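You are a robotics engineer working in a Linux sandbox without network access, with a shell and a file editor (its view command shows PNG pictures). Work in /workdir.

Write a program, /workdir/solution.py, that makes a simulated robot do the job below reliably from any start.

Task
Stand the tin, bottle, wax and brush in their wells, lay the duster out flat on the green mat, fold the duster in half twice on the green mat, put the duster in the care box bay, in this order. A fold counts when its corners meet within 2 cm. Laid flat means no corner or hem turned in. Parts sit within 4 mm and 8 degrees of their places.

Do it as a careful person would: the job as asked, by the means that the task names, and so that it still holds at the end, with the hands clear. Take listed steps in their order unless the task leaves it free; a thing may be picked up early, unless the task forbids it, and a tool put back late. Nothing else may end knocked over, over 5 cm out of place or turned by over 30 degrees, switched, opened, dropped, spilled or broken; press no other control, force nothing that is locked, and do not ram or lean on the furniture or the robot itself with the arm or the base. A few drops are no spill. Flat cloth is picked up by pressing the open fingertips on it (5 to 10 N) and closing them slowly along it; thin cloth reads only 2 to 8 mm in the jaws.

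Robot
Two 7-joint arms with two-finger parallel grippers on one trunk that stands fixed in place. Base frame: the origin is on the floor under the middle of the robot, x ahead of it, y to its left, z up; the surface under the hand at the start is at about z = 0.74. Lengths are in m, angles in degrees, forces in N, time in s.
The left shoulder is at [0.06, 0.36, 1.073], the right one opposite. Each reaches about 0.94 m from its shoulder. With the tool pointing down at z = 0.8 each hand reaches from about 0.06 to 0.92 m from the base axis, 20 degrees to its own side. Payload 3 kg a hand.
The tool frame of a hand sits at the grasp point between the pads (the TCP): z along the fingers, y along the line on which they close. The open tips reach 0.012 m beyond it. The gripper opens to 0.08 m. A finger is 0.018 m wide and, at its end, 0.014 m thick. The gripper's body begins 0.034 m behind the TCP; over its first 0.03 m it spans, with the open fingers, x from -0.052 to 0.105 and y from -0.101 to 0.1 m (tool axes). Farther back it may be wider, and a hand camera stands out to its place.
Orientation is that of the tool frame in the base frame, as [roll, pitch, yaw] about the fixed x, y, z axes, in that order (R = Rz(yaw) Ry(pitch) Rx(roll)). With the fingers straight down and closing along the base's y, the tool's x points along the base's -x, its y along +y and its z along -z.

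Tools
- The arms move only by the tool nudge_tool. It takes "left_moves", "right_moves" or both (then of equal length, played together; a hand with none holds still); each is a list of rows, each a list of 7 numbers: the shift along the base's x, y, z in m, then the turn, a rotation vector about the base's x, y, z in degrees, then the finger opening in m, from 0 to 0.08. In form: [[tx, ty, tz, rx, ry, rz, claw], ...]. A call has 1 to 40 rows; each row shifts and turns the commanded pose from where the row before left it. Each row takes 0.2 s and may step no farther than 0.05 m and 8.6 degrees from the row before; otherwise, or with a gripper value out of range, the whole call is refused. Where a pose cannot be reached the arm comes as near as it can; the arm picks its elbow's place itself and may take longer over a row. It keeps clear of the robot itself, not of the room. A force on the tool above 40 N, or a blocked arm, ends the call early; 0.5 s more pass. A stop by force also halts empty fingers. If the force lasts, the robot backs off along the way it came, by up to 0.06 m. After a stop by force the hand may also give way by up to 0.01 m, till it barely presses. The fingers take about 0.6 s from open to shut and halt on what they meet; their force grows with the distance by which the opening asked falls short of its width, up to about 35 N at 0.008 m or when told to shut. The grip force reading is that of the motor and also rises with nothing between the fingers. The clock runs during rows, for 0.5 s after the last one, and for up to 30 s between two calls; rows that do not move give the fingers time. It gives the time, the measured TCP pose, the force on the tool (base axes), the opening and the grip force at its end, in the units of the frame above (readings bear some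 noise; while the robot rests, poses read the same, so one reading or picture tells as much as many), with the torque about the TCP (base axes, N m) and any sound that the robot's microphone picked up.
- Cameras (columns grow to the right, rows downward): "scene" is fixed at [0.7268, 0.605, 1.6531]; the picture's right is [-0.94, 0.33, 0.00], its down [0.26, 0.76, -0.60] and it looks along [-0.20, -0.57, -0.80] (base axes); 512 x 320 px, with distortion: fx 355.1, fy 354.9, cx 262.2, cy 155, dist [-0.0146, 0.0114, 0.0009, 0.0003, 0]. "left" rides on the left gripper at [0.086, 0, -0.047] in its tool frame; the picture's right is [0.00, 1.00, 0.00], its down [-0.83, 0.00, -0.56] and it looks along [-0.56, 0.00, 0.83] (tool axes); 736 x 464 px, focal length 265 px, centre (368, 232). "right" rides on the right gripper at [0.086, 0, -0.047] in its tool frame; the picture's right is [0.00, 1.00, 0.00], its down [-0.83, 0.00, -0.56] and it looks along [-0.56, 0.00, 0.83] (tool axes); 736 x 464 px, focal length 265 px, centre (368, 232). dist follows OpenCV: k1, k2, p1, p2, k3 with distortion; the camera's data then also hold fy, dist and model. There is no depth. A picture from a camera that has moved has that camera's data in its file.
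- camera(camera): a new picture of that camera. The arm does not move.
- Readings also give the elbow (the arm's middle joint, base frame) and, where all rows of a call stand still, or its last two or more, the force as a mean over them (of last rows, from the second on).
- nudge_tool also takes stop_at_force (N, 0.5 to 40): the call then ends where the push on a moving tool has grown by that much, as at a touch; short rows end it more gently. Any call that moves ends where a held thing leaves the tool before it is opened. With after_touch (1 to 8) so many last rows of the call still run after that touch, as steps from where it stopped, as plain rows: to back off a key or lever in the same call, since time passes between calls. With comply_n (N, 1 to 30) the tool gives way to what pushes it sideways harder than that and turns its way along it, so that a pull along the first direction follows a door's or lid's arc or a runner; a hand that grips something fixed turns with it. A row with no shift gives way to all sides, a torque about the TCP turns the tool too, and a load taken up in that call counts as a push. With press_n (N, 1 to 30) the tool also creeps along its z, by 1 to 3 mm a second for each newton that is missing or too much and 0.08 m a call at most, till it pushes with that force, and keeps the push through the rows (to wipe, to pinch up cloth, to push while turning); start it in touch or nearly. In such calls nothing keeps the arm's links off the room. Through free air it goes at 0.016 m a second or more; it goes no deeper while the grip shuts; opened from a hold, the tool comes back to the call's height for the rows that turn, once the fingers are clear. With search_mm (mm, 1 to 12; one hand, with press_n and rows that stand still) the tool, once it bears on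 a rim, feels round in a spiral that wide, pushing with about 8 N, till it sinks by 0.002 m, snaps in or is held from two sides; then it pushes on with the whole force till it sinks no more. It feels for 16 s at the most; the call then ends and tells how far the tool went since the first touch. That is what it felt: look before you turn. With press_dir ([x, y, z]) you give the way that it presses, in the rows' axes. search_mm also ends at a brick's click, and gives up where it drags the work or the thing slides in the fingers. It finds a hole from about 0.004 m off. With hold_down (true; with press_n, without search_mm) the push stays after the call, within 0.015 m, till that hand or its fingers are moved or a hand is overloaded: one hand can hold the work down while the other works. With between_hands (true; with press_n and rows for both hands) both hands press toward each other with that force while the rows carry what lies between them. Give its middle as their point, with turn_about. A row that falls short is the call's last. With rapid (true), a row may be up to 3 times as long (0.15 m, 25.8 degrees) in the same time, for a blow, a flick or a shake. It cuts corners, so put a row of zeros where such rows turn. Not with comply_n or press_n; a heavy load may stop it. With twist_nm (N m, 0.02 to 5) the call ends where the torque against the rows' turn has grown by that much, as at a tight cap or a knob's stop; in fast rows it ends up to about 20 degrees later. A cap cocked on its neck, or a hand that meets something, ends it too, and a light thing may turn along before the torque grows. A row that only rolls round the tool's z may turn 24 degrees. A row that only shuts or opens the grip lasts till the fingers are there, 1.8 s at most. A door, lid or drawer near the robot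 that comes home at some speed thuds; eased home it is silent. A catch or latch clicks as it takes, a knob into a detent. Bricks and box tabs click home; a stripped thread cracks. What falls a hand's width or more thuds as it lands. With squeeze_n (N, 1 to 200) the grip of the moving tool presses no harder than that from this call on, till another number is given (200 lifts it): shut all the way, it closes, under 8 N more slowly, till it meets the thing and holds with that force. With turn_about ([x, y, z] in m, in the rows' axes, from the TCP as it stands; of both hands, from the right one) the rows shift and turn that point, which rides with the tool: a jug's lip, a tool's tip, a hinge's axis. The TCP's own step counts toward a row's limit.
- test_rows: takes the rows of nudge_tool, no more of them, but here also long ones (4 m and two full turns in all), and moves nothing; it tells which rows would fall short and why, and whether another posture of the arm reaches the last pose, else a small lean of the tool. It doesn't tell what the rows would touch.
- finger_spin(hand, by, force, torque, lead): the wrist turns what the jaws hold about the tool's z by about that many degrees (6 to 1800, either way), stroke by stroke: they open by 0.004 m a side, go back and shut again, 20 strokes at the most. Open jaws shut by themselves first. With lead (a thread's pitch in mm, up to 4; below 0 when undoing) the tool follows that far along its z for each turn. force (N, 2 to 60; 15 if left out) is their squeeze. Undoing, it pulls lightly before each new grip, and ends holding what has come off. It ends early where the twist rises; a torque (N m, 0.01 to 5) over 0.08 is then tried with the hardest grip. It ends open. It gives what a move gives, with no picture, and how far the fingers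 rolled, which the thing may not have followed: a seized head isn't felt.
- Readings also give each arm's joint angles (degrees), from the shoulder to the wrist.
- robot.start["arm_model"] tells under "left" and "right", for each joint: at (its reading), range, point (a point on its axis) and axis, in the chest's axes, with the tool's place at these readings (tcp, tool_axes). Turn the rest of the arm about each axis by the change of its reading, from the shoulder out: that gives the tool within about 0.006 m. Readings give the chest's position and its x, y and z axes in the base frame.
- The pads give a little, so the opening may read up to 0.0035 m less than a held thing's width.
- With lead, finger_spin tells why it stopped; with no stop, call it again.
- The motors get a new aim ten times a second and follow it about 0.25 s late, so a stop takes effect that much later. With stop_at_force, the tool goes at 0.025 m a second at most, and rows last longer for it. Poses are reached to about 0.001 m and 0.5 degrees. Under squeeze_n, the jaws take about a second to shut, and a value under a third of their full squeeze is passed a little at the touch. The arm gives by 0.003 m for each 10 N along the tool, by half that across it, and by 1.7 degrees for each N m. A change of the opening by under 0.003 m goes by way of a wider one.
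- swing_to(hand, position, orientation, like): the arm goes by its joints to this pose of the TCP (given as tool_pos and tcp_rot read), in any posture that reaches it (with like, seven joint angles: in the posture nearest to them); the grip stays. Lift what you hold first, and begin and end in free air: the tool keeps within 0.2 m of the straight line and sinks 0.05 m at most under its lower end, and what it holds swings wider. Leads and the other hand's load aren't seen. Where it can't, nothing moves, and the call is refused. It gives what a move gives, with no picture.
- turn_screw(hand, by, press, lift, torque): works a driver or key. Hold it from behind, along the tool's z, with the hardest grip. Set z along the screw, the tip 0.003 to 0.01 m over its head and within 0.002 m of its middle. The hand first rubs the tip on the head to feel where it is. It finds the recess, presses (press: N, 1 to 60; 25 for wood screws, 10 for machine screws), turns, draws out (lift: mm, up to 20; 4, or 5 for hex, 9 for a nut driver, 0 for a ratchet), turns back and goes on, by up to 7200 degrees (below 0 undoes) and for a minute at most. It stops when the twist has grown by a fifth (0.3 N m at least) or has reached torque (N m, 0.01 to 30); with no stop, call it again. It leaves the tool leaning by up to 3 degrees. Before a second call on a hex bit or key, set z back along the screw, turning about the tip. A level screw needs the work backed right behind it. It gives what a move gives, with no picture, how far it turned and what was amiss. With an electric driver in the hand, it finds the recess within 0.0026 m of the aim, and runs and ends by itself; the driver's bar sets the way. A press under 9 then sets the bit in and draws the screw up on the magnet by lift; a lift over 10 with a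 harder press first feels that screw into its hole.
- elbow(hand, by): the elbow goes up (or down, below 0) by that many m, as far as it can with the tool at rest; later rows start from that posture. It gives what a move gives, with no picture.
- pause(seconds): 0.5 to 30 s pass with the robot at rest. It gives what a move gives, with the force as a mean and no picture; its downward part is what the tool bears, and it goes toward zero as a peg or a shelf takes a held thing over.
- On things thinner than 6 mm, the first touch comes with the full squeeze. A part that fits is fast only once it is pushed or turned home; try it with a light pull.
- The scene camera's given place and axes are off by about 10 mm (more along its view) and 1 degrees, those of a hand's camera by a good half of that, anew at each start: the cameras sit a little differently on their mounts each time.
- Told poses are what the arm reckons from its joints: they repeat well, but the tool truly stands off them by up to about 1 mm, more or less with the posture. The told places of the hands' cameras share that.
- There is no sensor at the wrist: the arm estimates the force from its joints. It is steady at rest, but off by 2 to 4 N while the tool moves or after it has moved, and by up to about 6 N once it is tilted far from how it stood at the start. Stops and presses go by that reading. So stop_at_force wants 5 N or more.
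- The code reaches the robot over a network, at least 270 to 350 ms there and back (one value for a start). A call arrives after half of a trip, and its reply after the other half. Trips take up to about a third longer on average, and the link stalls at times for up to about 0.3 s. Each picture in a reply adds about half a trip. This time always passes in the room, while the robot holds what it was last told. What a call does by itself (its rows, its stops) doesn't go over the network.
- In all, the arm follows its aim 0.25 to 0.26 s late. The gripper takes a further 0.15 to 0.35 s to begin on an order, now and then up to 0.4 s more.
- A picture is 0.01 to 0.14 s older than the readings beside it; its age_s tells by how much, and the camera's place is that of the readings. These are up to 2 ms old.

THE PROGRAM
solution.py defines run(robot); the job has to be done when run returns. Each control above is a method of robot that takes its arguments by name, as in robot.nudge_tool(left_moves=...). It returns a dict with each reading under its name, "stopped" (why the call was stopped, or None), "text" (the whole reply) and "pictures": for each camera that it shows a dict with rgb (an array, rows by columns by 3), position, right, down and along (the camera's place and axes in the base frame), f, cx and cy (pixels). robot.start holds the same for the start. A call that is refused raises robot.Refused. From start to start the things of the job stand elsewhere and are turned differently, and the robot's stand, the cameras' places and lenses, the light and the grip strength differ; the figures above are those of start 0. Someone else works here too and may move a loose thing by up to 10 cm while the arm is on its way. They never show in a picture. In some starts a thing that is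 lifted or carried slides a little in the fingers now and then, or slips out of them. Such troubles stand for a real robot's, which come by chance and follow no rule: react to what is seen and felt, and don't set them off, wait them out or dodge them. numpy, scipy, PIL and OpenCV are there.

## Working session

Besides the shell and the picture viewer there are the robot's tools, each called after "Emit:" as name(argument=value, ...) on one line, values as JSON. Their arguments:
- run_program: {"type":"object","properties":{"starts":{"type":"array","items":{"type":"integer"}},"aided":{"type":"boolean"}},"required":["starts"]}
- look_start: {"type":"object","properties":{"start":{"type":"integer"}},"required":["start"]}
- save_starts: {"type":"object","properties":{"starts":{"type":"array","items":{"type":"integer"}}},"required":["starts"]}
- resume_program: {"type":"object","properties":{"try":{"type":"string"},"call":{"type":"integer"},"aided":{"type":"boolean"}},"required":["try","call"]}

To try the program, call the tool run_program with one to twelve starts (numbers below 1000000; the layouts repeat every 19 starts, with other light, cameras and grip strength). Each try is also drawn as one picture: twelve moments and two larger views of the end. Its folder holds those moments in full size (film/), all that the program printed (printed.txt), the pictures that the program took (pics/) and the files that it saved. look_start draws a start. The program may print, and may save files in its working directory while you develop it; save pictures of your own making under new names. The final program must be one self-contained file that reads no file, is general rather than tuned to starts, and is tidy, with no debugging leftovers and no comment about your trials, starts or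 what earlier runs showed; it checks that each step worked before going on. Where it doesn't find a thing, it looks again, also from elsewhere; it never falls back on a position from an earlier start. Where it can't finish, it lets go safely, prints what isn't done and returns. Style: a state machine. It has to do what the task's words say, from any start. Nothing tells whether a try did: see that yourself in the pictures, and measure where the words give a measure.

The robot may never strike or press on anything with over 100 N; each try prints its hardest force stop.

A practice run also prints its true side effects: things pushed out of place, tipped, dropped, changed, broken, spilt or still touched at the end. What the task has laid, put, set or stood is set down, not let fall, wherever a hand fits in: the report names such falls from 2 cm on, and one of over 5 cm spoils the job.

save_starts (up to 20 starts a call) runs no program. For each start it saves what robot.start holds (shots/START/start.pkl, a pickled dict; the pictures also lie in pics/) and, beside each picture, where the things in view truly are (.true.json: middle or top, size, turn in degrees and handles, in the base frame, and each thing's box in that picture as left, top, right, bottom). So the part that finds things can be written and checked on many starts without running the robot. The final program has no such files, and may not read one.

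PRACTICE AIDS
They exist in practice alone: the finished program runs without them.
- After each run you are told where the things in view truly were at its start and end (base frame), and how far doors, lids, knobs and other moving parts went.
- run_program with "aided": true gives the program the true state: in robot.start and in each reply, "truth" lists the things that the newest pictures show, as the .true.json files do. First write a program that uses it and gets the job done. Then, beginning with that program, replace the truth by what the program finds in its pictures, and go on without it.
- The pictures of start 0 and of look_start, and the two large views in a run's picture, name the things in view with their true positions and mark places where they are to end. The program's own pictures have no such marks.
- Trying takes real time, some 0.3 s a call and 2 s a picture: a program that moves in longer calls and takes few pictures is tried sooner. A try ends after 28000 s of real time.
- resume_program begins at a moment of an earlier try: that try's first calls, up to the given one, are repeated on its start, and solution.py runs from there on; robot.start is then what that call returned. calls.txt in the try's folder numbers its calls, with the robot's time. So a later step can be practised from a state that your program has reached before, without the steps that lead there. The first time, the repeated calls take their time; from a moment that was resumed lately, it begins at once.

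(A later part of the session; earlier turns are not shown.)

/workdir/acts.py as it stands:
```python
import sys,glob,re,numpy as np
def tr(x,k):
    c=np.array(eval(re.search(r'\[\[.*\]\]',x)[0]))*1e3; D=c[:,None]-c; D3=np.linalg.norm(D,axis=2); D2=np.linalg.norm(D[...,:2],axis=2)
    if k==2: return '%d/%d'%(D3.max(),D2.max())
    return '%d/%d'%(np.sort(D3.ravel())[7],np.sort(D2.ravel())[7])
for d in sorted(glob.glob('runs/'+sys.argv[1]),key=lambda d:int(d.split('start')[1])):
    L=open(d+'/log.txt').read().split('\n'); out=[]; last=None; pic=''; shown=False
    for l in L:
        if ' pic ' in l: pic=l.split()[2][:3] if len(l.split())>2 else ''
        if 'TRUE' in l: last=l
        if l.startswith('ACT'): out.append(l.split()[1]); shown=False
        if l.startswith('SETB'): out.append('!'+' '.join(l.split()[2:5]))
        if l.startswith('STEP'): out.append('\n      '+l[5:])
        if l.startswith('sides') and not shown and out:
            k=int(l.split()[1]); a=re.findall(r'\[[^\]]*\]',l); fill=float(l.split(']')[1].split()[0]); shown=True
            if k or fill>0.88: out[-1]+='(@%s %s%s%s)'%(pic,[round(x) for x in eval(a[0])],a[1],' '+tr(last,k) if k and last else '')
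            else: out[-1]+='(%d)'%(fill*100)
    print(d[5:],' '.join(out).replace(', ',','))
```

Emit:
run_program(starts=[159,160,161,163,167,169,178,179,180,182,186,188], aided=true)

```text
start 159: the program ran to its end; ended at 405 s after 126 calls; force stops 0; side effects: none; picture: runs/075_start159/film.png
truly, at the start (base frame, m): dubbin tin middle [0.538, 0.155, 0.754], turned -83.0 degrees; oil bottle middle [0.626, 0.274, 0.779], turned -161.0 degrees; wax block middle [0.545, 0.092, 0.757], turned -13.0 degrees; horsehair brush middle [0.506, 0.238, 0.757], turned 115.0 degrees; duster middle [0.71, -0.205, 0.761], its own corners [[0.635, -0.095, 0.744], [0.692, -0.232, 0.741], [0.85, -0.225, 0.741], [0.631, -0.231, 0.754]], 22% lying open; green mat top [0.678, -0.23, 0.74], turned -90.0 degrees; care box bay top [0.691, 0.095, 0.746], turned -90.0 degrees; wooden care box middle [0.728, 0.095, 0.753], turned -90.0 degrees; order box lid flap middle [0.698, 0.438, 0.741], turned to 0.0 degrees (shut 90.0, open 0.0); order box right lid wing middle [0.589, 0.538, 0.741], turned to 0.0 degrees (shut 90.0, open 0.0); order box lid middle [0.698, 0.541, 0.741], turned to 0.0 degrees (shut 90.0, open 0.0); pocket panel middle [0.768, -0.545, 0.759], turned -90.0 degrees
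truly, at the end (base frame, m): dubbin tin middle [0.538, 0.155, 0.754], turned -83.0 degrees; oil bottle middle [0.626, 0.274, 0.779], turned -161.0 degrees; wax block middle [0.545, 0.092, 0.757], turned -13.0 degrees; horsehair brush middle [0.506, 0.238, 0.757], turned 115.0 degrees; duster middle [0.686, 0.1, 0.752], its own corners [[0.603, 0.047, 0.754], [0.598, 0.043, 0.748], [0.635, 0.008, 0.753], [0.62, 0.034, 0.749]], 28% lying open; green mat top [0.678, -0.23, 0.74], turned -90.0 degrees; care box bay top [0.691, 0.095, 0.746], turned -90.0 degrees; order box right back ear middle [0.58, 0.65, 0.741], turned to 0.0 degrees (shut 90.0, open 0.0); order box right lid wing middle [0.589, 0.538, 0.741], turned to 0.0 degrees (shut 90.0, open 0.0); order box right side middle [0.58, 0.761, 0.741], turned to 0.0 degrees (shut 90.0, open 0.0); order box lid middle [0.698, 0.541, 0.741], turned to 0.0 degrees (shut 90.0, open 0.0); order box back wall middle [0.698, 0.649, 0.741], turned to -0.0 degrees (shut 90.0, open 0.0); order box lid flap middle [0.698, 0.438, 0.741], turned to 0.0 degrees (shut 90.0, open 0.0); order box right front ear middle [0.58, 0.873, 0.741], turned to -0.0 degrees (shut 90.0, open 0.0); order box middle [0.698, 0.761, 0.741], turned 180.0 degrees
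truly, parts that move: order box lid flap turns from 90 (shut) to 0 (open) degrees: 0 at the start, 0 to 0 on the way, 0 at the end; order box right lid wing turns from 90 (shut) to 0 (open) degrees: 0 at the start, 0 to 0 on the way, 0 at the end; order box lid turns from 90 (shut) to 0 (open) degrees: 0 at the start, 0 to 0 on the way, 0 at the end; order box right back ear turns from 90 (shut) to 0 (open) degrees: 0 at the start, 0 to 0 on the way, 0 at the end; order box right side turns from 90 (shut) to 0 (open) degrees: 0 at the start, 0 to 0 on the way, 0 at the end; order box back wall turns from 90 (shut) to 0 (open) degrees: -0 at the start, -0 to -0 on the way, -0 at the end; order box right front ear turns from 90 (shut) to 0 (open) degrees: -0 at the start, -0 to -0 on the way, -0 at the end; order box left lid wing turns from 90 (shut) to 0 (open) degrees: 0 at the start, 0 to 0 on the way, 0 at the end
Setback: the fingers did not take up the cloth
The job is done.

start 160: the program ran to its end; ended at 533 s after 163 calls; force stops 0; side effects: none; picture: runs/075_start160/film.png
truly, at the start (base frame, m): dubbin tin middle [0.371, 0.16, 0.754], turned -75.0 degrees; oil bottle middle [0.418, 0.233, 0.779], turned -56.0 degrees; wax block middle [0.428, 0.323, 0.757], turned 18.0 degrees; horsehair brush middle [0.427, 0.025, 0.757], turned 47.0 degrees; duster middle [0.543, -0.191, 0.764], its own corners [[0.525, -0.079, 0.741], [0.509, -0.202, 0.741], [0.632, -0.244, 0.743], [0.49, -0.17, 0.755]], 17% lying open; green mat top [0.578, -0.18, 0.74], turned -90.0 degrees; care box bay top [0.591, 0.145, 0.746], turned -90.0 degrees; wooden care box middle [0.628, 0.145, 0.753], turned -90.0 degrees; order box lid flap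 middle [0.598, 0.487, 0.741], turned to 0.0 degrees (shut 90.0, open 0.0); pocket panel middle [0.668, -0.495, 0.759], turned -90.0 degrees; order box left lid wing middle [0.707, 0.588, 0.741], turned to 0.0 degrees (shut 90.0, open 0.0); order box lid middle [0.598, 0.591, 0.741], turned to 0.0 degrees (shut 90.0, open 0.0)
truly, at the end (base frame, m): dubbin tin middle [0.371, 0.16, 0.754], turned -75.0 degrees; oil bottle middle [0.418, 0.233, 0.779], turned -56.0 degrees; wax block middle [0.428, 0.323, 0.757], turned 18.0 degrees; horsehair brush middle [0.427, 0.025, 0.757], turned 47.0 degrees; duster middle [0.594, 0.126, 0.758], its own corners [[0.53, 0.061, 0.747], [0.537, 0.047, 0.752], [0.562, 0.032, 0.762], [0.566, 0.036, 0.747]], 25% lying open; green mat top [0.578, -0.18, 0.74], turned -90.0 degrees; care box bay top [0.591, 0.145, 0.746], turned -90.0 degrees; order box right lid wing middle [0.489, 0.588, 0.741], turned to 0.0 degrees (shut 90.0, open 0.0); order box right back ear middle [0.48, 0.7, 0.741], turned to 0.0 degrees (shut 90.0, open 0.0); order box lid middle [0.598, 0.591, 0.741], turned to 0.0 degrees (shut 90.0, open 0.0); order box lid flap middle [0.598, 0.487, 0.741], turned to 0.0 degrees (shut 90.0, open 0.0); order box back wall middle [0.598, 0.699, 0.741], turned to -0.0 degrees (shut 90.0, open 0.0); order box right side middle [0.48, 0.811, 0.741], turned to 0.0 degrees (shut 90.0, open 0.0); pocket panel middle [0.668, -0.495, 0.759], turned -90.0 degrees; order box middle [0.598, 0.811, 0.741], turned 180.0 degrees; order box left lid wing middle [0.707, 0.588, 0.741], turned to 0.0 degrees (shut 90.0, open 0.0)
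truly, parts that move: order box lid flap turns from 90 (shut) to 0 (open) degrees: 0 at the start, 0 to 0 on the way, 0 at the end; order box left lid wing turns from 90 (shut) to 0 (open) degrees: 0 at the start, 0 to 0 on the way, 0 at the end; order box lid turns from 90 (shut) to 0 (open) degrees: 0 at the start, 0 to 0 on the way, 0 at the end; order box back wall turns from 90 (shut) to 0 (open) degrees: -0 at the start, -0 to -0 on the way, -0 at the end; order box right side turns from 90 (shut) to 0 (open) degrees: 0 at the start, 0 to 0 on the way, 0 at the end; order box left back ear turns from 90 (shut) to 0 (open) degrees: 0 at the start, 0 to 0 on the way, 0 at the end; order box right front ear turns from 90 (shut) to 0 (open) degrees: -0 at the start, -0 to -0 on the way, -0 at the end; order box right lid wing turns from 90 (shut) to 0 (open) degrees: 0 at the start, 0 to 0 on the way, 0 at the end
Setback: the fingers did not take up the cloth
Setback: the fingers did not take up the cloth
Setback: the fingers did not take up the cloth
Setback: the fingers did not take up the cloth
The job is done.

start 161: the program ran to its end; ended at 507 s after 158 calls; force stops 0; side effects: none; picture: runs/075_start161/film.png
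truly, at the start (base frame, m): dubbin tin middle [0.49, 0.147, 0.754], turned -65.0 degrees; oil bottle middle [0.472, 0.238, 0.779], turned -149.0 degrees; wax block middle [0.578, 0.203, 0.757], turned 14.0 degrees; horsehair brush middle [0.536, -0.051, 0.757], turned -78.0 degrees; duster middle [0.676, -0.336, 0.756], its own corners [[0.683, -0.201, 0.745], [0.684, -0.308, 0.741], [0.772, -0.44, 0.741], [0.565, -0.34, 0.741]], 33% lying open; green mat top [0.678, -0.28, 0.74], turned -90.0 degrees; care box bay top [0.691, 0.045, 0.746], turned -90.0 degrees; wooden care box middle [0.728, 0.045, 0.753], turned -90.0 degrees; order box lid flap middle [0.698, 0.387, 0.741], turned to 0.0 degrees (shut 90.0, open 0.0); pocket panel middle [0.768, -0.595, 0.759], turned -90.0 degrees; order box right lid wing middle [0.589, 0.488, 0.741], turned to 0.0 degrees (shut 90.0, open 0.0)
truly, at the end (base frame, m): dubbin tin middle [0.49, 0.147, 0.754], turned -65.0 degrees; oil bottle middle [0.472, 0.238, 0.779], turned -149.0 degrees; wax block middle [0.578, 0.203, 0.757], turned 14.0 degrees; horsehair brush middle [0.536, -0.037, 0.757], turned -56.0 degrees; duster middle [0.698, 0.042, 0.752], its own corners [[0.647, -0.044, 0.751], [0.649, -0.049, 0.748], [0.636, -0.036, 0.747], [0.644, -0.032, 0.755]], 26% lying open; green mat top [0.678, -0.28, 0.74], turned -90.0 degrees; care box bay top [0.691, 0.045, 0.746], turned -90.0 degrees; order box right back ear middle [0.58, 0.6, 0.741], turned to 0.0 degrees (shut 90.0, open 0.0); order box right lid wing middle [0.589, 0.488, 0.741], turned to 0.0 degrees (shut 90.0, open 0.0); order box right side middle [0.58, 0.711, 0.741], turned to 0.0 degrees (shut 90.0, open 0.0); order box back wall middle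 [0.698, 0.599, 0.741], turned to -0.0 degrees (shut 90.0, open 0.0); order box right front ear middle [0.58, 0.823, 0.741], turned to -0.0 degrees (shut 90.0, open 0.0); order box lid middle [0.698, 0.491, 0.741], turned to 0.0 degrees (shut 90.0, open 0.0); order box middle [0.698, 0.711, 0.741], turned 180.0 degrees
truly, parts that move: order box lid flap turns from 90 (shut) to 0 (open) degrees: 0 at the start, 0 to 0 on the way, 0 at the end; order box right lid wing turns from 90 (shut) to 0 (open) degrees: 0 at the start, 0 to 0 on the way, 0 at the end; order box right back ear turns from 90 (shut) to 0 (open) degrees: 0 at the start, 0 to 0 on the way, 0 at the end; order box right side turns from 90 (shut) to 0 (open) degrees: 0 at the start, 0 to 0 on the way, 0 at the end; order box back wall turns from 90 (shut) to 0 (open) degrees: -0 at the start, -0 to -0 on the way, -0 at the end; order box lid turns from 90 (shut) to 0 (open) degrees: 0 at the start, 0 to 0 on the way, 0 at the end; order box right front ear turns from 90 (shut) to 0 (open) degrees: -0 at the start, -0 to -0 on the way, -0 at the end
The job is done.

start 163: the program ran to its end; ended at 364 s after 114 calls; force stops 0; side effects: none; picture: runs/075_start163/film.png
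truly, at the start (base frame, m): dubbin tin middle [0.524, 0.153, 0.754], turned 169.0 degrees; oil bottle middle [0.675, 0.319, 0.779], turned 73.0 degrees; wax block middle [0.489, 0.268, 0.757], turned 35.0 degrees; horsehair brush middle [0.498, 0.059, 0.757], turned -84.0 degrees; duster middle [0.719, -0.186, 0.758], its own corners [[0.664, -0.093, 0.741], [0.699, -0.185, 0.741], [0.818, -0.222, 0.745], [0.643, -0.239, 0.741]], 24% lying open; green mat top [0.678, -0.18, 0.74], turned -90.0 degrees; care box bay top [0.691, 0.145, 0.746], turned -90.0 degrees; wooden care box middle [0.728, 0.145, 0.753], turned -90.0 degrees; pocket panel middle [0.768, -0.495, 0.759], turned -90.0 degrees; order box lid flap middle [0.698, 0.487, 0.741], turned to 0.0 degrees (shut 90.0, open 0.0)
truly, at the end (base frame, m): dubbin tin middle [0.524, 0.153, 0.754], turned 169.0 degrees; oil bottle middle [0.675, 0.319, 0.779], turned 73.0 degrees; wax block middle [0.489, 0.268, 0.757], turned 35.0 degrees; horsehair brush middle [0.498, 0.059, 0.757], turned -84.0 degrees; duster middle [0.693, 0.144, 0.755], its own corners [[0.647, 0.102, 0.755], [0.642, 0.067, 0.747], [0.617, 0.069, 0.749], [0.621, 0.072, 0.747]], 25% lying open; green mat top [0.678, -0.18, 0.74], turned -90.0 degrees; care box bay top [0.691, 0.145, 0.746], turned -90.0 degrees; order box right lid wing middle [0.589, 0.588, 0.741], turned to 0.0 degrees (shut 90.0, open 0.0); order box right back ear middle [0.58, 0.7, 0.741], turned to 0.0 degrees (shut 90.0, open 0.0); order box right side middle [0.58, 0.811, 0.741], turned to 0.0 degrees (shut 90.0, open 0.0); order box lid middle [0.698, 0.591, 0.741], turned to 0.0 degrees (shut 90.0, open 0.0); order box lid flap middle [0.698, 0.487, 0.741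], turned to 0.0 degrees (shut 90.0, open 0.0); order box back wall middle [0.698, 0.699, 0.741], turned to -0.0 degrees (shut 90.0, open 0.0)
truly, parts that move: order box lid flap turns from 90 (shut) to 0 (open) degrees: 0 at the start, 0 to 0 on the way, 0 at the end; order box right lid wing turns from 90 (shut) to 0 (open) degrees: 0 at the start, 0 to 0 on the way, 0 at the end; order box right back ear turns from 90 (shut) to 0 (open) degrees: 0 at the start, 0 to 0 on the way, 0 at the end; order box right side turns from 90 (shut) to 0 (open) degrees: 0 at the start, 0 to 0 on the way, 0 at the end; order box lid turns from 90 (shut) to 0 (open) degrees: 0 at the start, 0 to 0 on the way, 0 at the end; order box back wall turns from 90 (shut) to 0 (open) degrees: -0 at the start, -0 to -0 on the way, -0 at the end
The job is done.

start 167: the program ran to its end; ended at 827 s after 242 calls; force stops 0; side effects: none; picture: runs/075_start167/film.png
truly, at the start (base frame, m): dubbin tin middle [0.496, 0.192, 0.754], turned 23.0 degrees; oil bottle middle [0.675, 0.307, 0.779], turned -80.0 degrees; wax block middle [0.533, 0.022, 0.757], turned -173.0 degrees; horsehair brush middle [0.49, 0.097, 0.757], turned 180.0 degrees; duster middle [0.653, -0.2, 0.759], its own corners [[0.592, -0.102, 0.741], [0.637, -0.202, 0.741], [0.78, -0.248, 0.754], [0.589, -0.199, 0.741]], 25% lying open; green mat top [0.678, -0.18, 0.74], turned -90.0 degrees; care box bay top [0.691, 0.145, 0.746], turned -90.0 degrees; order box lid flap middle [0.698, 0.487, 0.741], turned to 0.0 degrees (shut 90.0, open 0.0); wooden care box middle [0.728, 0.145, 0.753], turned -90.0 degrees; pocket panel middle [0.768, -0.495, 0.759], turned -90.0 degrees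; order box right lid wing middle [0.589, 0.588, 0.741], turned to 0.0 degrees (shut 90.0, open 0.0); flap panel middle [0.858, -0.495, 0.759], turned -90.0 degrees; order box lid middle [0.698, 0.591, 0.741], turned to 0.0 degrees (shut 90.0, open 0.0); panel rest middle [0.873, -0.495, 0.748], turned -90.0 degrees; ring tab middle [0.963, -0.417, 0.759], turned -90.0 degrees
truly, at the end (base frame, m): dubbin tin middle [0.496, 0.192, 0.754], turned 23.0 degrees; oil bottle middle [0.675, 0.307, 0.779], turned -80.0 degrees; wax block middle [0.533, 0.022, 0.757], turned -173.0 degrees; horsehair brush middle [0.49, 0.097, 0.757], turned 180.0 degrees; duster middle [0.684, 0.138, 0.751], its own corners [[0.617, 0.061, 0.753], [0.619, 0.066, 0.752], [0.617, 0.066, 0.749], [0.616, 0.071, 0.758]], 25% lying open; green mat top [0.678, -0.18, 0.74], turned -90.0 degrees; care box bay top [0.691, 0.145, 0.746], turned -90.0 degrees; order box right lid wing middle [0.589, 0.588, 0.741], turned to 0.0 degrees (shut 90.0, open 0.0); order box right back ear middle [0.58, 0.7, 0.741], turned to 0.0 degrees (shut 90.0, open 0.0); order box right side middle [0.58, 0.811, 0.741], turned to 0.0 degrees (shut 90.0, open 0.0); order box lid middle [0.698, 0.591, 0.741], turned to 0.0 degrees (shut 90.0, open 0.0); order box lid flap middle [0.698, 0.487, 0.741], turned to 0.0 degrees (shut 90.0, open 0.0); order box back wall middle [0.698, 0.699, 0.741], turned to -0.0 degrees (shut 90.0, open 0.0)
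truly, parts that move: order box lid flap turns from 90 (shut) to 0 (open) degrees: 0 at the start, 0 to 0 on the way, 0 at the end; order box right lid wing turns from 90 (shut) to 0 (open) degrees: 0 at the start, 0 to 0 on the way, 0 at the end; order box lid turns from 90 (shut) to 0 (open) degrees: 0 at the start, 0 to 0 on the way, 0 at the end; order box right back ear turns from 90 (shut) to 0 (open) degrees: 0 at the start, 0 to 0 on the way, 0 at the end; order box right side turns from 90 (shut) to 0 (open) degrees: 0 at the start, 0 to 0 on the way, 0 at the end; order box back wall turns from 90 (shut) to 0 (open) degrees: -0 at the start, -0 to -0 on the way, -0 at the end; order box left lid wing turns from 90 (shut) to 0 (open) degrees: 0 at the start, 0 to 0 on the way, 0 at the end
Setback: the fingers did not take up the cloth
The job is done.

start 169: the program ran to its end; ended at 658 s after 197 calls; force stops 0; side effects: none; picture: runs/075_start169/film.png
truly, at the start (base frame, m): dubbin tin middle [0.528, 0.32, 0.754], turned 103.0 degrees; oil bottle middle [0.617, 0.354, 0.779], turned 83.0 degrees; wax block middle [0.529, 0.245, 0.757], turned 122.0 degrees; horsehair brush middle [0.485, 0.165, 0.757], turned -151.0 degrees; duster middle [0.687, -0.172, 0.762], its own corners [[0.655, -0.062, 0.746], [0.669, -0.184, 0.741], [0.786, -0.202, 0.747], [0.617, -0.143, 0.741]], 19% lying open; green mat top [0.678, -0.13, 0.74], turned -90.0 degrees; care box bay top [0.691, 0.195, 0.746], turned -90.0 degrees; wooden care box middle [0.728, 0.195, 0.753], turned -90.0 degrees; order box lid flap middle [0.698, 0.537, 0.741], turned to 0.0 degrees (shut 90.0, open 0.0); order box right lid wing middle [0.589,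 0.638, 0.741], turned to 0.0 degrees (shut 90.0, open 0.0); order box lid middle [0.698, 0.641, 0.741], turned to 0.0 degrees (shut 90.0, open 0.0)
truly, at the end (base frame, m): dubbin tin middle [0.528, 0.32, 0.754], turned 103.0 degrees; oil bottle middle [0.617, 0.354, 0.779], turned 83.0 degrees; wax block middle [0.529, 0.245, 0.757], turned 122.0 degrees; horsehair brush middle [0.485, 0.165, 0.757], turned -151.0 degrees; duster middle [0.68, 0.199, 0.751], its own corners [[0.605, 0.142, 0.765], [0.606, 0.13, 0.757], [0.61, 0.126, 0.755], [0.609, 0.134, 0.754]], 25% lying open; green mat top [0.678, -0.13, 0.74], turned -90.0 degrees; care box bay top [0.691, 0.195, 0.746], turned -90.0 degrees; order box right lid wing middle [0.589, 0.638, 0.741], turned to 0.0 degrees (shut 90.0, open 0.0); order box right back ear middle [0.58, 0.75, 0.741], turned to 0.0 degrees (shut 90.0, open 0.0); order box lid flap middle [0.698, 0.537, 0.741], turned to 0.0 degrees (shut 90.0, open 0.0); order box lid middle [0.698, 0.641, 0.741], turned to 0.0 degrees (shut 90.0, open 0.0); order box right side middle [0.58, 0.861, 0.741], turned to 0.0 degrees (shut 90.0, open 0.0); order box back wall middle [0.698, 0.749, 0.741], turned to -0.0 degrees (shut 90.0, open 0.0)
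truly, parts that move: order box lid flap turns from 90 (shut) to 0 (open) degrees: 0 at the start, 0 to 0 on the way, 0 at the end; order box right lid wing turns from 90 (shut) to 0 (open) degrees: 0 at the start, 0 to 0 on the way, 0 at the end; order box lid turns from 90 (shut) to 0 (open) degrees: 0 at the start, 0 to 0 on the way, 0 at the end; order box right back ear turns from 90 (shut) to 0 (open) degrees: 0 at the start, 0 to 0 on the way, 0 at the end; order box back wall turns from 90 (shut) to 0 (open) degrees: -0 at the start, -0 to -0 on the way, -0 at the end; order box right side turns from 90 (shut) to 0 (open) degrees: 0 at the start, 0 to 0 on the way, 0 at the end; order box left lid wing turns from 90 (shut) to 0 (open) degrees: 0 at the start, 0 to 0 on the way, 0 at the end
Setback: the fingers did not take up the cloth
The job is done.

start 178: the program ran to its end; ended at 488 s after 140 calls; force stops 0; side effects: none; picture: runs/075_start178/film.png
truly, at the start (base frame, m): dubbin tin middle [0.538, 0.155, 0.754], turned -83.0 degrees; oil bottle middle [0.626, 0.274, 0.779], turned -161.0 degrees; wax block middle [0.545, 0.091, 0.757], turned -13.0 degrees; horsehair brush middle [0.506, 0.237, 0.757], turned 115.0 degrees; duster middle [0.71, -0.206, 0.761], its own corners [[0.635, -0.095, 0.744], [0.692, -0.233, 0.741], [0.85, -0.225, 0.741], [0.631, -0.231, 0.754]], 22% lying open; green mat top [0.678, -0.23, 0.74], turned -90.0 degrees; care box bay top [0.691, 0.095, 0.746], turned -90.0 degrees; wooden care box middle [0.728, 0.095, 0.753], turned -90.0 degrees; order box lid flap middle [0.698, 0.437, 0.741], turned to 0.0 degrees (shut 90.0, open 0.0); pocket panel middle [0.768, -0.545, 0.759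], turned -90.0 degrees; order box right lid wing middle [0.589, 0.538, 0.741], turned to 0.0 degrees (shut 90.0, open 0.0); flap panel middle [0.858, -0.545, 0.759], turned -90.0 degrees
truly, at the end (base frame, m): dubbin tin middle [0.538, 0.155, 0.754], turned -83.0 degrees; oil bottle middle [0.626, 0.274, 0.779], turned -161.0 degrees; wax block middle [0.545, 0.091, 0.757], turned -13.0 degrees; horsehair brush middle [0.506, 0.237, 0.757], turned 115.0 degrees; duster middle [0.658, -0.272, 0.746], its own corners [[0.695, -0.066, 0.764], [0.539, -0.263, 0.745], [0.693, -0.379, 0.758], [0.541, -0.297, 0.743]], 45% lying open; green mat top [0.678, -0.23, 0.74], turned -90.0 degrees; care box bay top [0.691, 0.095, 0.746], turned -90.0 degrees; order box right back ear middle [0.58, 0.65, 0.741], turned to 0.0 degrees (shut 90.0, open 0.0); order box right lid wing middle [0.589, 0.538, 0.741], turned to 0.0 degrees (shut 90.0, open 0.0); order box right side middle [0.58, 0.761, 0.741], turned to 0.0 degrees (shut 90.0, open 0.0); order box lid middle [0.698, 0.541, 0.741], turned to 0.0 degrees (shut 90.0, open 0.0); order box back wall middle [0.698, 0.649, 0.741], turned to -0.0 degrees (shut 90.0, open 0.0); order box lid flap middle [0.698, 0.437, 0.741], turned to 0.0 degrees (shut 90.0, open 0.0); order box right front ear middle [0.58, 0.873, 0.741], turned to -0.0 degrees (shut 90.0, open 0.0); order box middle [0.698, 0.761, 0.741], turned 180.0 degrees
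truly, parts that move: order box lid flap turns from 90 (shut) to 0 (open) degrees: 0 at the start, 0 to 0 on the way, 0 at the end; order box right lid wing turns from 90 (shut) to 0 (open) degrees: 0 at the start, 0 to 0 on the way, 0 at the end; order box right back ear turns from 90 (shut) to 0 (open) degrees: 0 at the start, 0 to 0 on the way, 0 at the end; order box right side turns from 90 (shut) to 0 (open) degrees: 0 at the start, 0 to 0 on the way, 0 at the end; order box lid turns from 90 (shut) to 0 (open) degrees: 0 at the start, 0 to 0 on the way, 0 at the end; order box back wall turns from 90 (shut) to 0 (open) degrees: -0 at the start, -0 to -0 on the way, -0 at the end; order box right front ear turns from 90 (shut) to 0 (open) degrees: -0 at the start, -0 to -0 on the way, -0 at the end
Setback: the fingers did not take up the cloth

start 179: the program ran to its end; ended at 411 s after 125 calls; force stops 0; side effects: none; picture: runs/075_start179/film.png
truly, at the start (base frame, m): dubbin tin middle [0.371, 0.16, 0.754], turned -75.0 degrees; oil bottle middle [0.418, 0.233, 0.779], turned -56.0 degrees; wax block middle [0.428, 0.323, 0.757], turned 18.0 degrees; horsehair brush middle [0.427, 0.025, 0.757], turned 47.0 degrees; duster middle [0.543, -0.191, 0.764], its own corners [[0.525, -0.079, 0.741], [0.509, -0.202, 0.741], [0.632, -0.244, 0.743], [0.49, -0.17, 0.755]], 17% lying open; green mat top [0.578, -0.18, 0.74], turned -90.0 degrees; care box bay top [0.591, 0.145, 0.746], turned -90.0 degrees; wooden care box middle [0.628, 0.145, 0.753], turned -90.0 degrees; pocket panel middle [0.668, -0.495, 0.759], turned -90.0 degrees; ring tab middle [0.863, -0.417, 0.759], turned -90.0 degrees; flap panel middle [0.758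, -0.495, 0.759], turned -90.0 degrees; order box lid flap middle [0.598, 0.487, 0.741], turned to 0.0 degrees (shut 90.0, open 0.0); panel rest middle [0.773, -0.495, 0.748], turned -90.0 degrees; cat badge middle [0.86, -0.495, 0.759], turned -90.0 degrees
truly, at the end (base frame, m): dubbin tin middle [0.371, 0.16, 0.754], turned -75.0 degrees; oil bottle middle [0.418, 0.233, 0.779], turned -56.0 degrees; wax block middle [0.428, 0.323, 0.757], turned 18.0 degrees; horsehair brush middle [0.427, 0.025, 0.757], turned 47.0 degrees; duster middle [0.589, 0.133, 0.751], its own corners [[0.54, 0.048, 0.755], [0.538, 0.051, 0.747], [0.549, 0.04, 0.748], [0.544, 0.045, 0.751]], 26% lying open; green mat top [0.578, -0.18, 0.74], turned -90.0 degrees; care box bay top [0.591, 0.145, 0.746], turned -90.0 degrees; order box right lid wing middle [0.489, 0.588, 0.741], turned to 0.0 degrees (shut 90.0, open 0.0); order box right back ear middle [0.48, 0.7, 0.741], turned to 0.0 degrees (shut 90.0, open 0.0); order box lid middle [0.598, 0.591, 0.741], turned to 0.0 degrees (shut 90.0, open 0.0); order box lid flap middle [0.598, 0.487, 0.741], turned to 0.0 degrees (shut 90.0, open 0.0); order box back wall middle [0.598, 0.699, 0.741], turned to -0.0 degrees (shut 90.0, open 0.0); order box right side middle [0.48, 0.811, 0.741], turned to 0.0 degrees (shut 90.0, open 0.0); pocket panel middle [0.668, -0.495, 0.759], turned -90.0 degrees; order box middle [0.598, 0.811, 0.741], turned 180.0 degrees; order box left lid wing middle [0.707, 0.588, 0.741], turned to 0.0 degrees (shut 90.0, open 0.0)
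truly, parts that move: order box lid flap turns from 90 (shut) to 0 (open) degrees: 0 at the start, 0 to 0 on the way, 0 at the end; order box right lid wing turns from 90 (shut) to 0 (open) degrees: 0 at the start, 0 to 0 on the way, 0 at the end; order box right back ear turns from 90 (shut) to 0 (open) degrees: 0 at the start, 0 to 0 on the way, 0 at the end; order box lid turns from 90 (shut) to 0 (open) degrees: 0 at the start, 0 to 0 on the way, 0 at the end; order box back wall turns from 90 (shut) to 0 (open) degrees: -0 at the start, -0 to -0 on the way, -0 at the end; order box right side turns from 90 (shut) to 0 (open) degrees: 0 at the start, 0 to 0 on the way, 0 at the end; order box left lid wing turns from 90 (shut) to 0 (open) degrees: 0 at the start, 0 to 0 on the way, 0 at the end; order box left back ear turns from 90 (shut) to 0 (open) degrees: 0 at the start, 0 to 0 on the way, 0 at the end
Setback: the fingers did not take up the cloth
The job is done.

start 180: the program ran to its end; ended at 552 s after 166 calls; force stops 0; side effects: none; picture: runs/075_start180/film.png
truly, at the start (base frame, m): dubbin tin middle [0.49, 0.147, 0.754], turned -65.0 degrees; oil bottle middle [0.472, 0.238, 0.779], turned -149.0 degrees; wax block middle [0.578, 0.203, 0.757], turned 14.0 degrees; horsehair brush middle [0.536, -0.051, 0.757], turned -78.0 degrees; duster middle [0.676, -0.335, 0.756], its own corners [[0.683, -0.201, 0.745], [0.684, -0.308, 0.741], [0.772, -0.44, 0.741], [0.565, -0.34, 0.741]], 33% lying open; green mat top [0.678, -0.28, 0.74], turned -90.0 degrees; care box bay top [0.691, 0.045, 0.746], turned -90.0 degrees; order box lid flap middle [0.698, 0.388, 0.741], turned to 0.0 degrees (shut 90.0, open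 0.0); wooden care box middle [0.728, 0.045, 0.753], turned -90.0 degrees; pocket panel middle [0.768, -0.595, 0.759], turned -90.0 degrees; order box right lid wing middle [0.589, 0.488, 0.741], turned to 0.0 degrees (shut 90.0, open 0.0); order box lid middle [0.698, 0.491, 0.741], turned to 0.0 degrees (shut 90.0, open 0.0)
truly, at the end (base frame, m): dubbin tin middle [0.49, 0.147, 0.754], turned -65.0 degrees; oil bottle middle [0.472, 0.238, 0.779], turned -149.0 degrees; wax block middle [0.578, 0.203, 0.757], turned 14.0 degrees; horsehair brush middle [0.536, -0.051, 0.757], turned -78.0 degrees; duster middle [0.629, -0.192, 0.743], its own corners [[0.47, -0.313, 0.744], [0.75, -0.329, 0.751], [0.761, -0.153, 0.766], [0.494, -0.093, 0.744]], 81% lying open; green mat top [0.678, -0.28, 0.74], turned -90.0 degrees; care box bay top [0.691, 0.045, 0.746], turned -90.0 degrees
truly, parts that move: order box lid flap turns from 90 (shut) to 0 (open) degrees: 0 at the start, 0 to 0 on the way, 0 at the end; order box right lid wing turns from 90 (shut) to 0 (open) degrees: 0 at the start, 0 to 0 on the way, 0 at the end; order box lid turns from 90 (shut) to 0 (open) degrees: 0 at the start, 0 to 0 on the way, 0 at the end; order box right back ear turns from 90 (shut) to 0 (open) degrees: 0 at the start, 0 to 0 on the way, 0 at the end; order box right side turns from 90 (shut) to 0 (open) degrees: 0 at the start, 0 to 0 on the way, 0 at the end; order box back wall turns from 90 (shut) to 0 (open) degrees: -0 at the start, -0 to -0 on the way, -0 at the end; order box right front ear turns from 90 (shut) to 0 (open) degrees: -0 at the start, -0 to -0 on the way, -0 at the end

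start 182: the program ran to its end; ended at 307 s after 91 calls; force stops 0; side effects: none; picture: runs/075_start182/film.png
truly, at the start (base frame, m): dubbin tin middle [0.524, 0.153, 0.754], turned 169.0 degrees; oil bottle middle [0.675, 0.319, 0.779], turned 73.0 degrees; wax block middle [0.489, 0.269, 0.757], turned 35.0 degrees; horsehair brush middle [0.498, 0.059, 0.757], turned -84.0 degrees; duster middle [0.719, -0.186, 0.758], its own corners [[0.664, -0.093, 0.741], [0.699, -0.185, 0.741], [0.818, -0.221, 0.745], [0.644, -0.239, 0.741]], 24% lying open; green mat top [0.678, -0.18, 0.74], turned -90.0 degrees; care box bay top [0.691, 0.145, 0.746], turned -90.0 degrees; wooden care box middle [0.728, 0.145, 0.753], turned -90.0 degrees; order box lid flap middle [0.698, 0.488, 0.741], turned to 0.0 degrees (shut 90.0, open 0.0)
truly, at the end (base frame, m): dubbin tin middle [0.524, 0.153, 0.754], turned 169.0 degrees; oil bottle middle [0.675, 0.319, 0.779], turned 73.0 degrees; wax block middle [0.489, 0.269, 0.757], turned 35.0 degrees; horsehair brush middle [0.498, 0.059, 0.757], turned -84.0 degrees; duster middle [0.616, -0.119, 0.747], its own corners [[0.567, -0.211, 0.741], [0.555, -0.195, 0.745], [0.55, -0.193, 0.745], [0.564, -0.189, 0.741]], 25% lying open; green mat top [0.678, -0.18, 0.74], turned -90.0 degrees; care box bay top [0.691, 0.145, 0.746], turned -90.0 degrees
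truly, parts that move: order box lid flap turns from 90 (shut) to 0 (open) degrees: 0 at the start, 0 to 0 on the way, 0 at the end; order box right lid wing turns from 90 (shut) to 0 (open) degrees: 0 at the start, 0 to 0 on the way, 0 at the end; order box right back ear turns from 90 (shut) to 0 (open) degrees: 0 at the start, 0 to 0 on the way, 0 at the end; order box right side turns from 90 (shut) to 0 (open) degrees: 0 at the start, 0 to 0 on the way, 0 at the end; order box lid turns from 90 (shut) to 0 (open) degrees: 0 at the start, 0 to 0 on the way, 0 at the end; order box back wall turns from 90 (shut) to 0 (open) degrees: -0 at the start, -0 to -0 on the way, -0 at the end

start 186: the program ran to its end; ended at 590 s after 184 calls; force stops 0; side effects: none; picture: runs/075_start186/film.png
truly, at the start (base frame, m): dubbin tin middle [0.496, 0.192, 0.754], turned 23.0 degrees; oil bottle middle [0.675, 0.307, 0.779], turned -80.0 degrees; wax block middle [0.533, 0.022, 0.757], turned -173.0 degrees; horsehair brush middle [0.49, 0.097, 0.757], turned 180.0 degrees; duster middle [0.653, -0.2, 0.759], its own corners [[0.592, -0.102, 0.741], [0.637, -0.202, 0.741], [0.78, -0.248, 0.754], [0.589, -0.199, 0.741]], 25% lying open; green mat top [0.678, -0.18, 0.74], turned -90.0 degrees; care box bay top [0.691, 0.145, 0.746], turned -90.0 degrees; order box lid flap middle [0.698, 0.487, 0.741], turned to 0.0 degrees (shut 90.0, open 0.0); wooden care box middle [0.728, 0.145, 0.753], turned -90.0 degrees; order box right lid wing middle [0.589, 0.588, 0.741], turned to 0.0 degrees (shut 90.0, open 0.0); order box lid middle [0.698, 0.591, 0.741], turned to 0.0 degrees (shut 90.0, open 0.0); order box left lid wing middle [0.807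, 0.587, 0.741], turned to 0.0 degrees (shut 90.0, open 0.0); order box right back ear middle [0.58, 0.7, 0.741], turned to 0.0 degrees (shut 90.0, open 0.0)
truly, at the end (base frame, m): dubbin tin middle [0.496, 0.192, 0.754], turned 23.0 degrees; oil bottle middle [0.675, 0.307, 0.779], turned -80.0 degrees; wax block middle [0.533, 0.022, 0.757], turned -173.0 degrees; horsehair brush middle [0.49, 0.097, 0.757], turned 180.0 degrees; duster middle [0.704, -0.19, 0.747], its own corners [[0.733, -0.352, 0.743], [0.629, -0.102, 0.741], [0.631, -0.091, 0.741], [0.729, -0.346, 0.755]], 33% lying open; green mat top [0.678, -0.18, 0.74], turned -90.0 degrees; care box bay top [0.691, 0.145, 0.746], turned -90.0 degrees; order box right lid wing middle [0.589, 0.588, 0.741], turned to 0.0 degrees (shut 90.0, open 0.0); order box right back ear middle [0.58, 0.7, 0.741], turned to 0.0 degrees (shut 90.0, open 0.0); order box right side middle [0.58, 0.811, 0.741], turned to 0.0 degrees (shut 90.0, open 0.0); order box lid middle [0.698, 0.591, 0.741], turned to 0.0 degrees (shut 90.0, open 0.0); order box lid flap middle [0.698, 0.487, 0.741], turned to 0.0 degrees (shut 90.0, open 0.0); order box back wall middle [0.698, 0.699, 0.741], turned to -0.0 degrees (shut 90.0, open 0.0)
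truly, parts that move: order box lid flap turns from 90 (shut) to 0 (open) degrees: 0 at the start, 0 to 0 on the way, 0 at the end; order box right lid wing turns from 90 (shut) to 0 (open) degrees: 0 at the start, 0 to 0 on the way, 0 at the end; order box lid turns from 90 (shut) to 0 (open) degrees: 0 at the start, 0 to 0 on the way, 0 at the end; order box left lid wing turns from 90 (shut) to 0 (open) degrees: 0 at the start, 0 to 0 on the way, 0 at the end; order box right back ear turns from 90 (shut) to 0 (open) degrees: 0 at the start, 0 to 0 on the way, 0 at the end; order box right side turns from 90 (shut) to 0 (open) degrees: 0 at the start, 0 to 0 on the way, 0 at the end; order box back wall turns from 90 (shut) to 0 (open) degrees: -0 at the start, -0 to -0 on the way, -0 at the end
Setback: the fingers did not take up the cloth

start 188: the program ran to its end; ended at 546 s after 170 calls; force stops 0; side effects: none; picture: runs/075_start188/film.png
truly, at the start (base frame, m): dubbin tin middle [0.528, 0.32, 0.754], turned 103.0 degrees; oil bottle middle [0.617, 0.354, 0.779], turned 83.0 degrees; wax block middle [0.529, 0.245, 0.757], turned 122.0 degrees; horsehair brush middle [0.485, 0.165, 0.757], turned -151.0 degrees; duster middle [0.687, -0.172, 0.762], its own corners [[0.655, -0.062, 0.746], [0.669, -0.184, 0.741], [0.786, -0.202, 0.747], [0.617, -0.143, 0.741]], 19% lying open; green mat top [0.678, -0.13, 0.74], turned -90.0 degrees; care box bay top [0.691, 0.195, 0.746], turned -90.0 degrees; order box lid flap middle [0.698, 0.537, 0.741], turned to 0.0 degrees (shut 90.0, open 0.0); wooden care box middle [0.728, 0.195, 0.753], turned -90.0 degrees; order box right lid wing middle [0.589, 0.638, 0.741], turned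 to 0.0 degrees (shut 90.0, open 0.0)
truly, at the end (base frame, m): dubbin tin middle [0.528, 0.32, 0.754], turned 103.0 degrees; oil bottle middle [0.617, 0.354, 0.779], turned 83.0 degrees; wax block middle [0.529, 0.245, 0.757], turned 122.0 degrees; horsehair brush middle [0.485, 0.165, 0.757], turned -151.0 degrees; duster middle [0.702, -0.084, 0.75], its own corners [[0.828, 0.034, 0.77], [0.625, -0.093, 0.741], [0.752, -0.254, 0.742], [0.596, -0.081, 0.741]], 41% lying open; green mat top [0.678, -0.13, 0.74], turned -90.0 degrees; care box bay top [0.691, 0.195, 0.746], turned -90.0 degrees; order box right lid wing middle [0.589, 0.638, 0.741], turned to 0.0 degrees (shut 90.0, open 0.0); order box right back ear middle [0.58, 0.75, 0.741], turned to 0.0 degrees (shut 90.0, open 0.0); order box lid flap middle [0.698, 0.537, 0.741], turned to 0.0 degrees (shut 90.0, open 0.0); order box lid middle [0.698, 0.641, 0.741], turned to 0.0 degrees (shut 90.0, open 0.0); order box right side middle [0.58, 0.861, 0.741], turned to 0.0 degrees (shut 90.0, open 0.0); order box back wall middle [0.698, 0.749, 0.741], turned to -0.0 degrees (shut 90.0, open 0.0)
truly, parts that move: order box lid flap turns from 90 (shut) to 0 (open) degrees: 0 at the start, 0 to 0 on the way, 0 at the end; order box right lid wing turns from 90 (shut) to 0 (open) degrees: 0 at the start, 0 to 0 on the way, 0 at the end; order box right back ear turns from 90 (shut) to 0 (open) degrees: 0 at the start, 0 to 0 on the way, 0 at the end; order box lid turns from 90 (shut) to 0 (open) degrees: 0 at the start, 0 to 0 on the way, 0 at the end; order box right side turns from 90 (shut) to 0 (open) degrees: 0 at the start, 0 to 0 on the way, 0 at the end; order box back wall turns from 90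 (shut) to 0 (open) degrees: -0 at the start, -0 to -0 on the way, -0 at the end
Setback: the fingers did not take up the cloth
```

```bash
cd /workdir; python3 acts.py '075_*' | cut -c1-600; cat c2.py | head -30
```

```text
075_start159 tip !fingers did not(21) drag(44) tip(63) hem(@093 [-5,-2,-24,-7][2,6,0,-1]) stretch(@102 [-3,-2,-8,-5][2,4,2,-2]) fold1(@119 [4,0,-4,-1][5,4,3,-1] 9/8) corners(@131 [1,0,-6,0][5,4,3,0] 9/8) fold2(@145 [15,6,0,10][11,18,9,13] 51/51) stow(@158 [15,5,-7,9][14,25,7,8] 51/50)
075_start160 tip !fingers did not(17) drag(28) tip(65) hem(@091 [-10,-3,-12,-6][2,10,0,3]) stretch(@101 [-7,-2,-5,-2][4,10,1,2]) fold1(@117 [0,0,-2,0][5,6,2,0] 18/10) corners(@130 [-1,-2,-7,1][4,6,2,1] 17/9) fold2(@148 [-6,-3,-3,12][7,11,-1,8] 63/63) stow !fingers did not(@161 [-4,-5,-4,10][6,12,-3,7] 61/61) stow !fingers did not(@175 [-6,-5,-2,10][6,11,-1,7] 60/60) stow !fingers did not(@188 [-2,-5,-7,9][6,12,-4,7] 60/60) stow(@200 [9,-22,4,10][8,15,17,7] 45/43)
075_start161 drag(38) tip(62) hem(@076 [-1,-3,-20,-2][7,2,0,1]) stretch(@086 [-3,-5,-16,-4][6,3,4,0]) stretch(@096 [-4,-8,-17,-4][6,3,4,0]) stretch(@106 [-5,-12,-16,-3][6,3,4,1]) hem(@124 [0,-3,-10,-1][3,3,1,3]) stretch(@134 [1,-4,-4,0][2,4,0,3]) slide(@141 [-3,-1,-4,-1][3,3,2,3]) fold1(@157 [3,-1,-3,1][4,4,0,2] 18/5) corners(@169 [0,-1,-5,0][2,4,1,2] 14/4) fold2(@182 [12,-2,-6,4][5,6,6,1] 55/55) stow(@194 [13,3,-9,-1][9,10,5,-2] 19/18)
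075_start163 tip(59) hem(81) hem(@078 [-4,-1,-9,-4][3,4,12,3]) turn(@086 [-3,-1,-5,-6][3,4,5,1]) fold1(@103 [1,0,-2,-1][5,4,2,-1] 11/5) corners(@116 [0,0,-1,-1][3,3,2,0] 11/5) fold2(@131 [-9,16,-1,-2][8,6,12,17] 61/61) stow(@144 [2,12,-9,3][7,8,11,5] 45/44)
075_start167 tip !fingers did not(25) tip(38) tip(36) tip(40) tip(42) tip(76) hem(80) hem(@172 [-22,-2,-39,-6][5,4,2,-3]) hem(@188 [-46,-2,-9,-4][4,4,3,7]) hem(@205 [3,-3,-31,-6][8,3,0,2]) stretch(@214 [-2,-9,-29,-6][6,2,-2,5]) stretch(@222 [-6,-11,-11,-8][5,1,-2,12]) turn(@229 [-8,-12,-8,-5][3,1,-3,6]) fold1(@244 [0,-3,-9,0][4,4,-2,0] 7/5) corners(@255 [-3,-2,-9,-1][2,3,-1,1] 6/3) fold2(@273 [7,6,2,0][5,5,6,3] 16/11) stow(@285 [6,4,-10,-6][5,5,2,0] 11/10)
075_start169 tip(49) hem(57) tip(41) hem !fingers did not(40) tip(80) hem(@133 [-1,-18,-42,-6][7,6,-3,2]) hem(@151 [-2,-5,-25,-1][4,4,3,3]) stretch(@160 [-1,-11,-18,-3][4,4,19,2]) turn(@167 [-2,-11,-15,-3][5,3,19,2]) turn(@173 [-7,-7,-7,-6][5,1,4,1]) stretch(@183 [-4,-5,-7,-3][3,1,3,1]) fold1(@198 [-1,-1,-7,0][5,3,3,0] 11/4) corners(@209 [-4,-1,-8,-1][4,2,3,0] 7/3) fold2(@223 [8,11,2,-1][2,12,4,3] 21/19) stow(@235 [8,4,-12,-6][6,7,3,0] 19/16)
075_start178 tip !fingers did not(21) tip(42) tip(45) tip(30) tip(22) tip(42) tip(46) tip(43)
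075_start179 tip !fingers did not(18) drag(40) tip(82) hem(@093 [-9,-3,-8,-2][2,3,3,2]) stretch(@102 [-6,-3,-4,0][2,2,2,1]) fold1(@119 [-1,-1,-2,0][5,2,4,0] 7/6) corners(@131 [-2,-2,-5,1][5,1,3,1] 8/7) fold2(@145 [13,6,-3,2][4,13,2,1] 22/21) stow(@157 [11,1,-8,1][7,8,0,1] 15/15)
075_start180 drag(31) tip(32) tip(43) tip(76) hem(79) hem(80) hem(73) hem(80) hem(79) hem(81)
075_start182 tip(62) hem(@059 [-7,-2,-7,-3][5,4,2,5]) stretch(@069 [-5,-1,-5,-2][5,3,2,5]) fold1(@088 [-1,0,-3,0][5,4,2,1] 4/4) corners(@100 [-4,-1,-3,0][4,2,2,2] 4/4) fold2(@120 [22,-4,-10,4][6,15,3,9] 25/24) unfold
075_start186 tip !fingers did not(25) tip(41) tip(44) tip(72) tip(@119 [-10,-3,-9,-23][2,3,6,2]) hem(@138 [-27,-19,-17,-3][10,-2,5,9]) stretch(@147 [-6,-24,-2,-4][5,0,1,12]) turn(@154 [-6,-25,-5,-3][6,1,0,3]) tip(@172 [-3,-10,-5,-13][6,0,3,2]) stretch(@181 [-2,-10,-2,-13][5,2,2,3]) fold1(@197 [14,-1,0,-7][11,12,7,2] 24/24) corners(@208 [13,-1,-4,-6][11,11,5,0] 25/25) tip(32)
075_start188 tip(55) hem !fingers did not(55) hem(71) hem(83) hem(@114 [-8,-4,-6,-8][18,4,1,8]) turn(@122 [-8,-5,-6,-10][17,3,2,7]) turn(@129 [-9,-4,-6,-11][16,3,1,8]) hem(@146 [-3,-3,-7,-6][4,3,3,10]) fold1(@162 [7,0,-2,-5][10,5,0,3] 39/38) corners(@173 [6,0,-2,-5][9,4,1,2] 41/41) hem(50) hem(39)
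# corners after fold 2 relative to the lowest one, layer by layer (L1 far right, L2 near right, L3 near left, L4 far left)
import glob,re,sys,numpy as np
T=lambda l:np.array(eval(re.search(r'\[\[.*\]\]',l)[0]))*1e3
for d in sorted(sum([glob.glob('runs/'+g) for g in sys.argv[1].split(',')],[])):
    L=open(d+'/log.txt').read().split('\n'); o=None; last=None; st=''
    for l in L:
        if 'TRUE' in l: last=T(l)
        if l.startswith('ACT fold1'):
            m=last.mean(0); o=[int(np.argmax((last-m)[:,:2]@v)) for v in ((1,-1),(-1,-1),(-1,1),(1,1))]; print(d[5:],'flat z',(last[o][:,2]-740).astype(int).tolist())
        if l.startswith('ACT'): st=l[4:].strip()
        if o is None: continue
        if l.startswith('sides 1') and st=='fold1':
            c=last[o]; print('    f1  L2-L1',(c[1]-c[0]).astype(int).tolist(),'L3-L4',(c[2]-c[3]).astype(int).tolist(),'z',(c[:,2]-740).astype(int).tolist())
        if l.startswith('sides 2'):
            c=last[o]; D=c[:,None]-c; print('   ',st[:5].ljust(5),' '.join('(%3d %3d %2d)'%(*(p-c[0])[:2],p[2]-740) for p in c),'%d/%d'%(np.linalg.norm(D,axis=2).max(),np.linalg.norm(D[...,:2],axis=2).max()))
```

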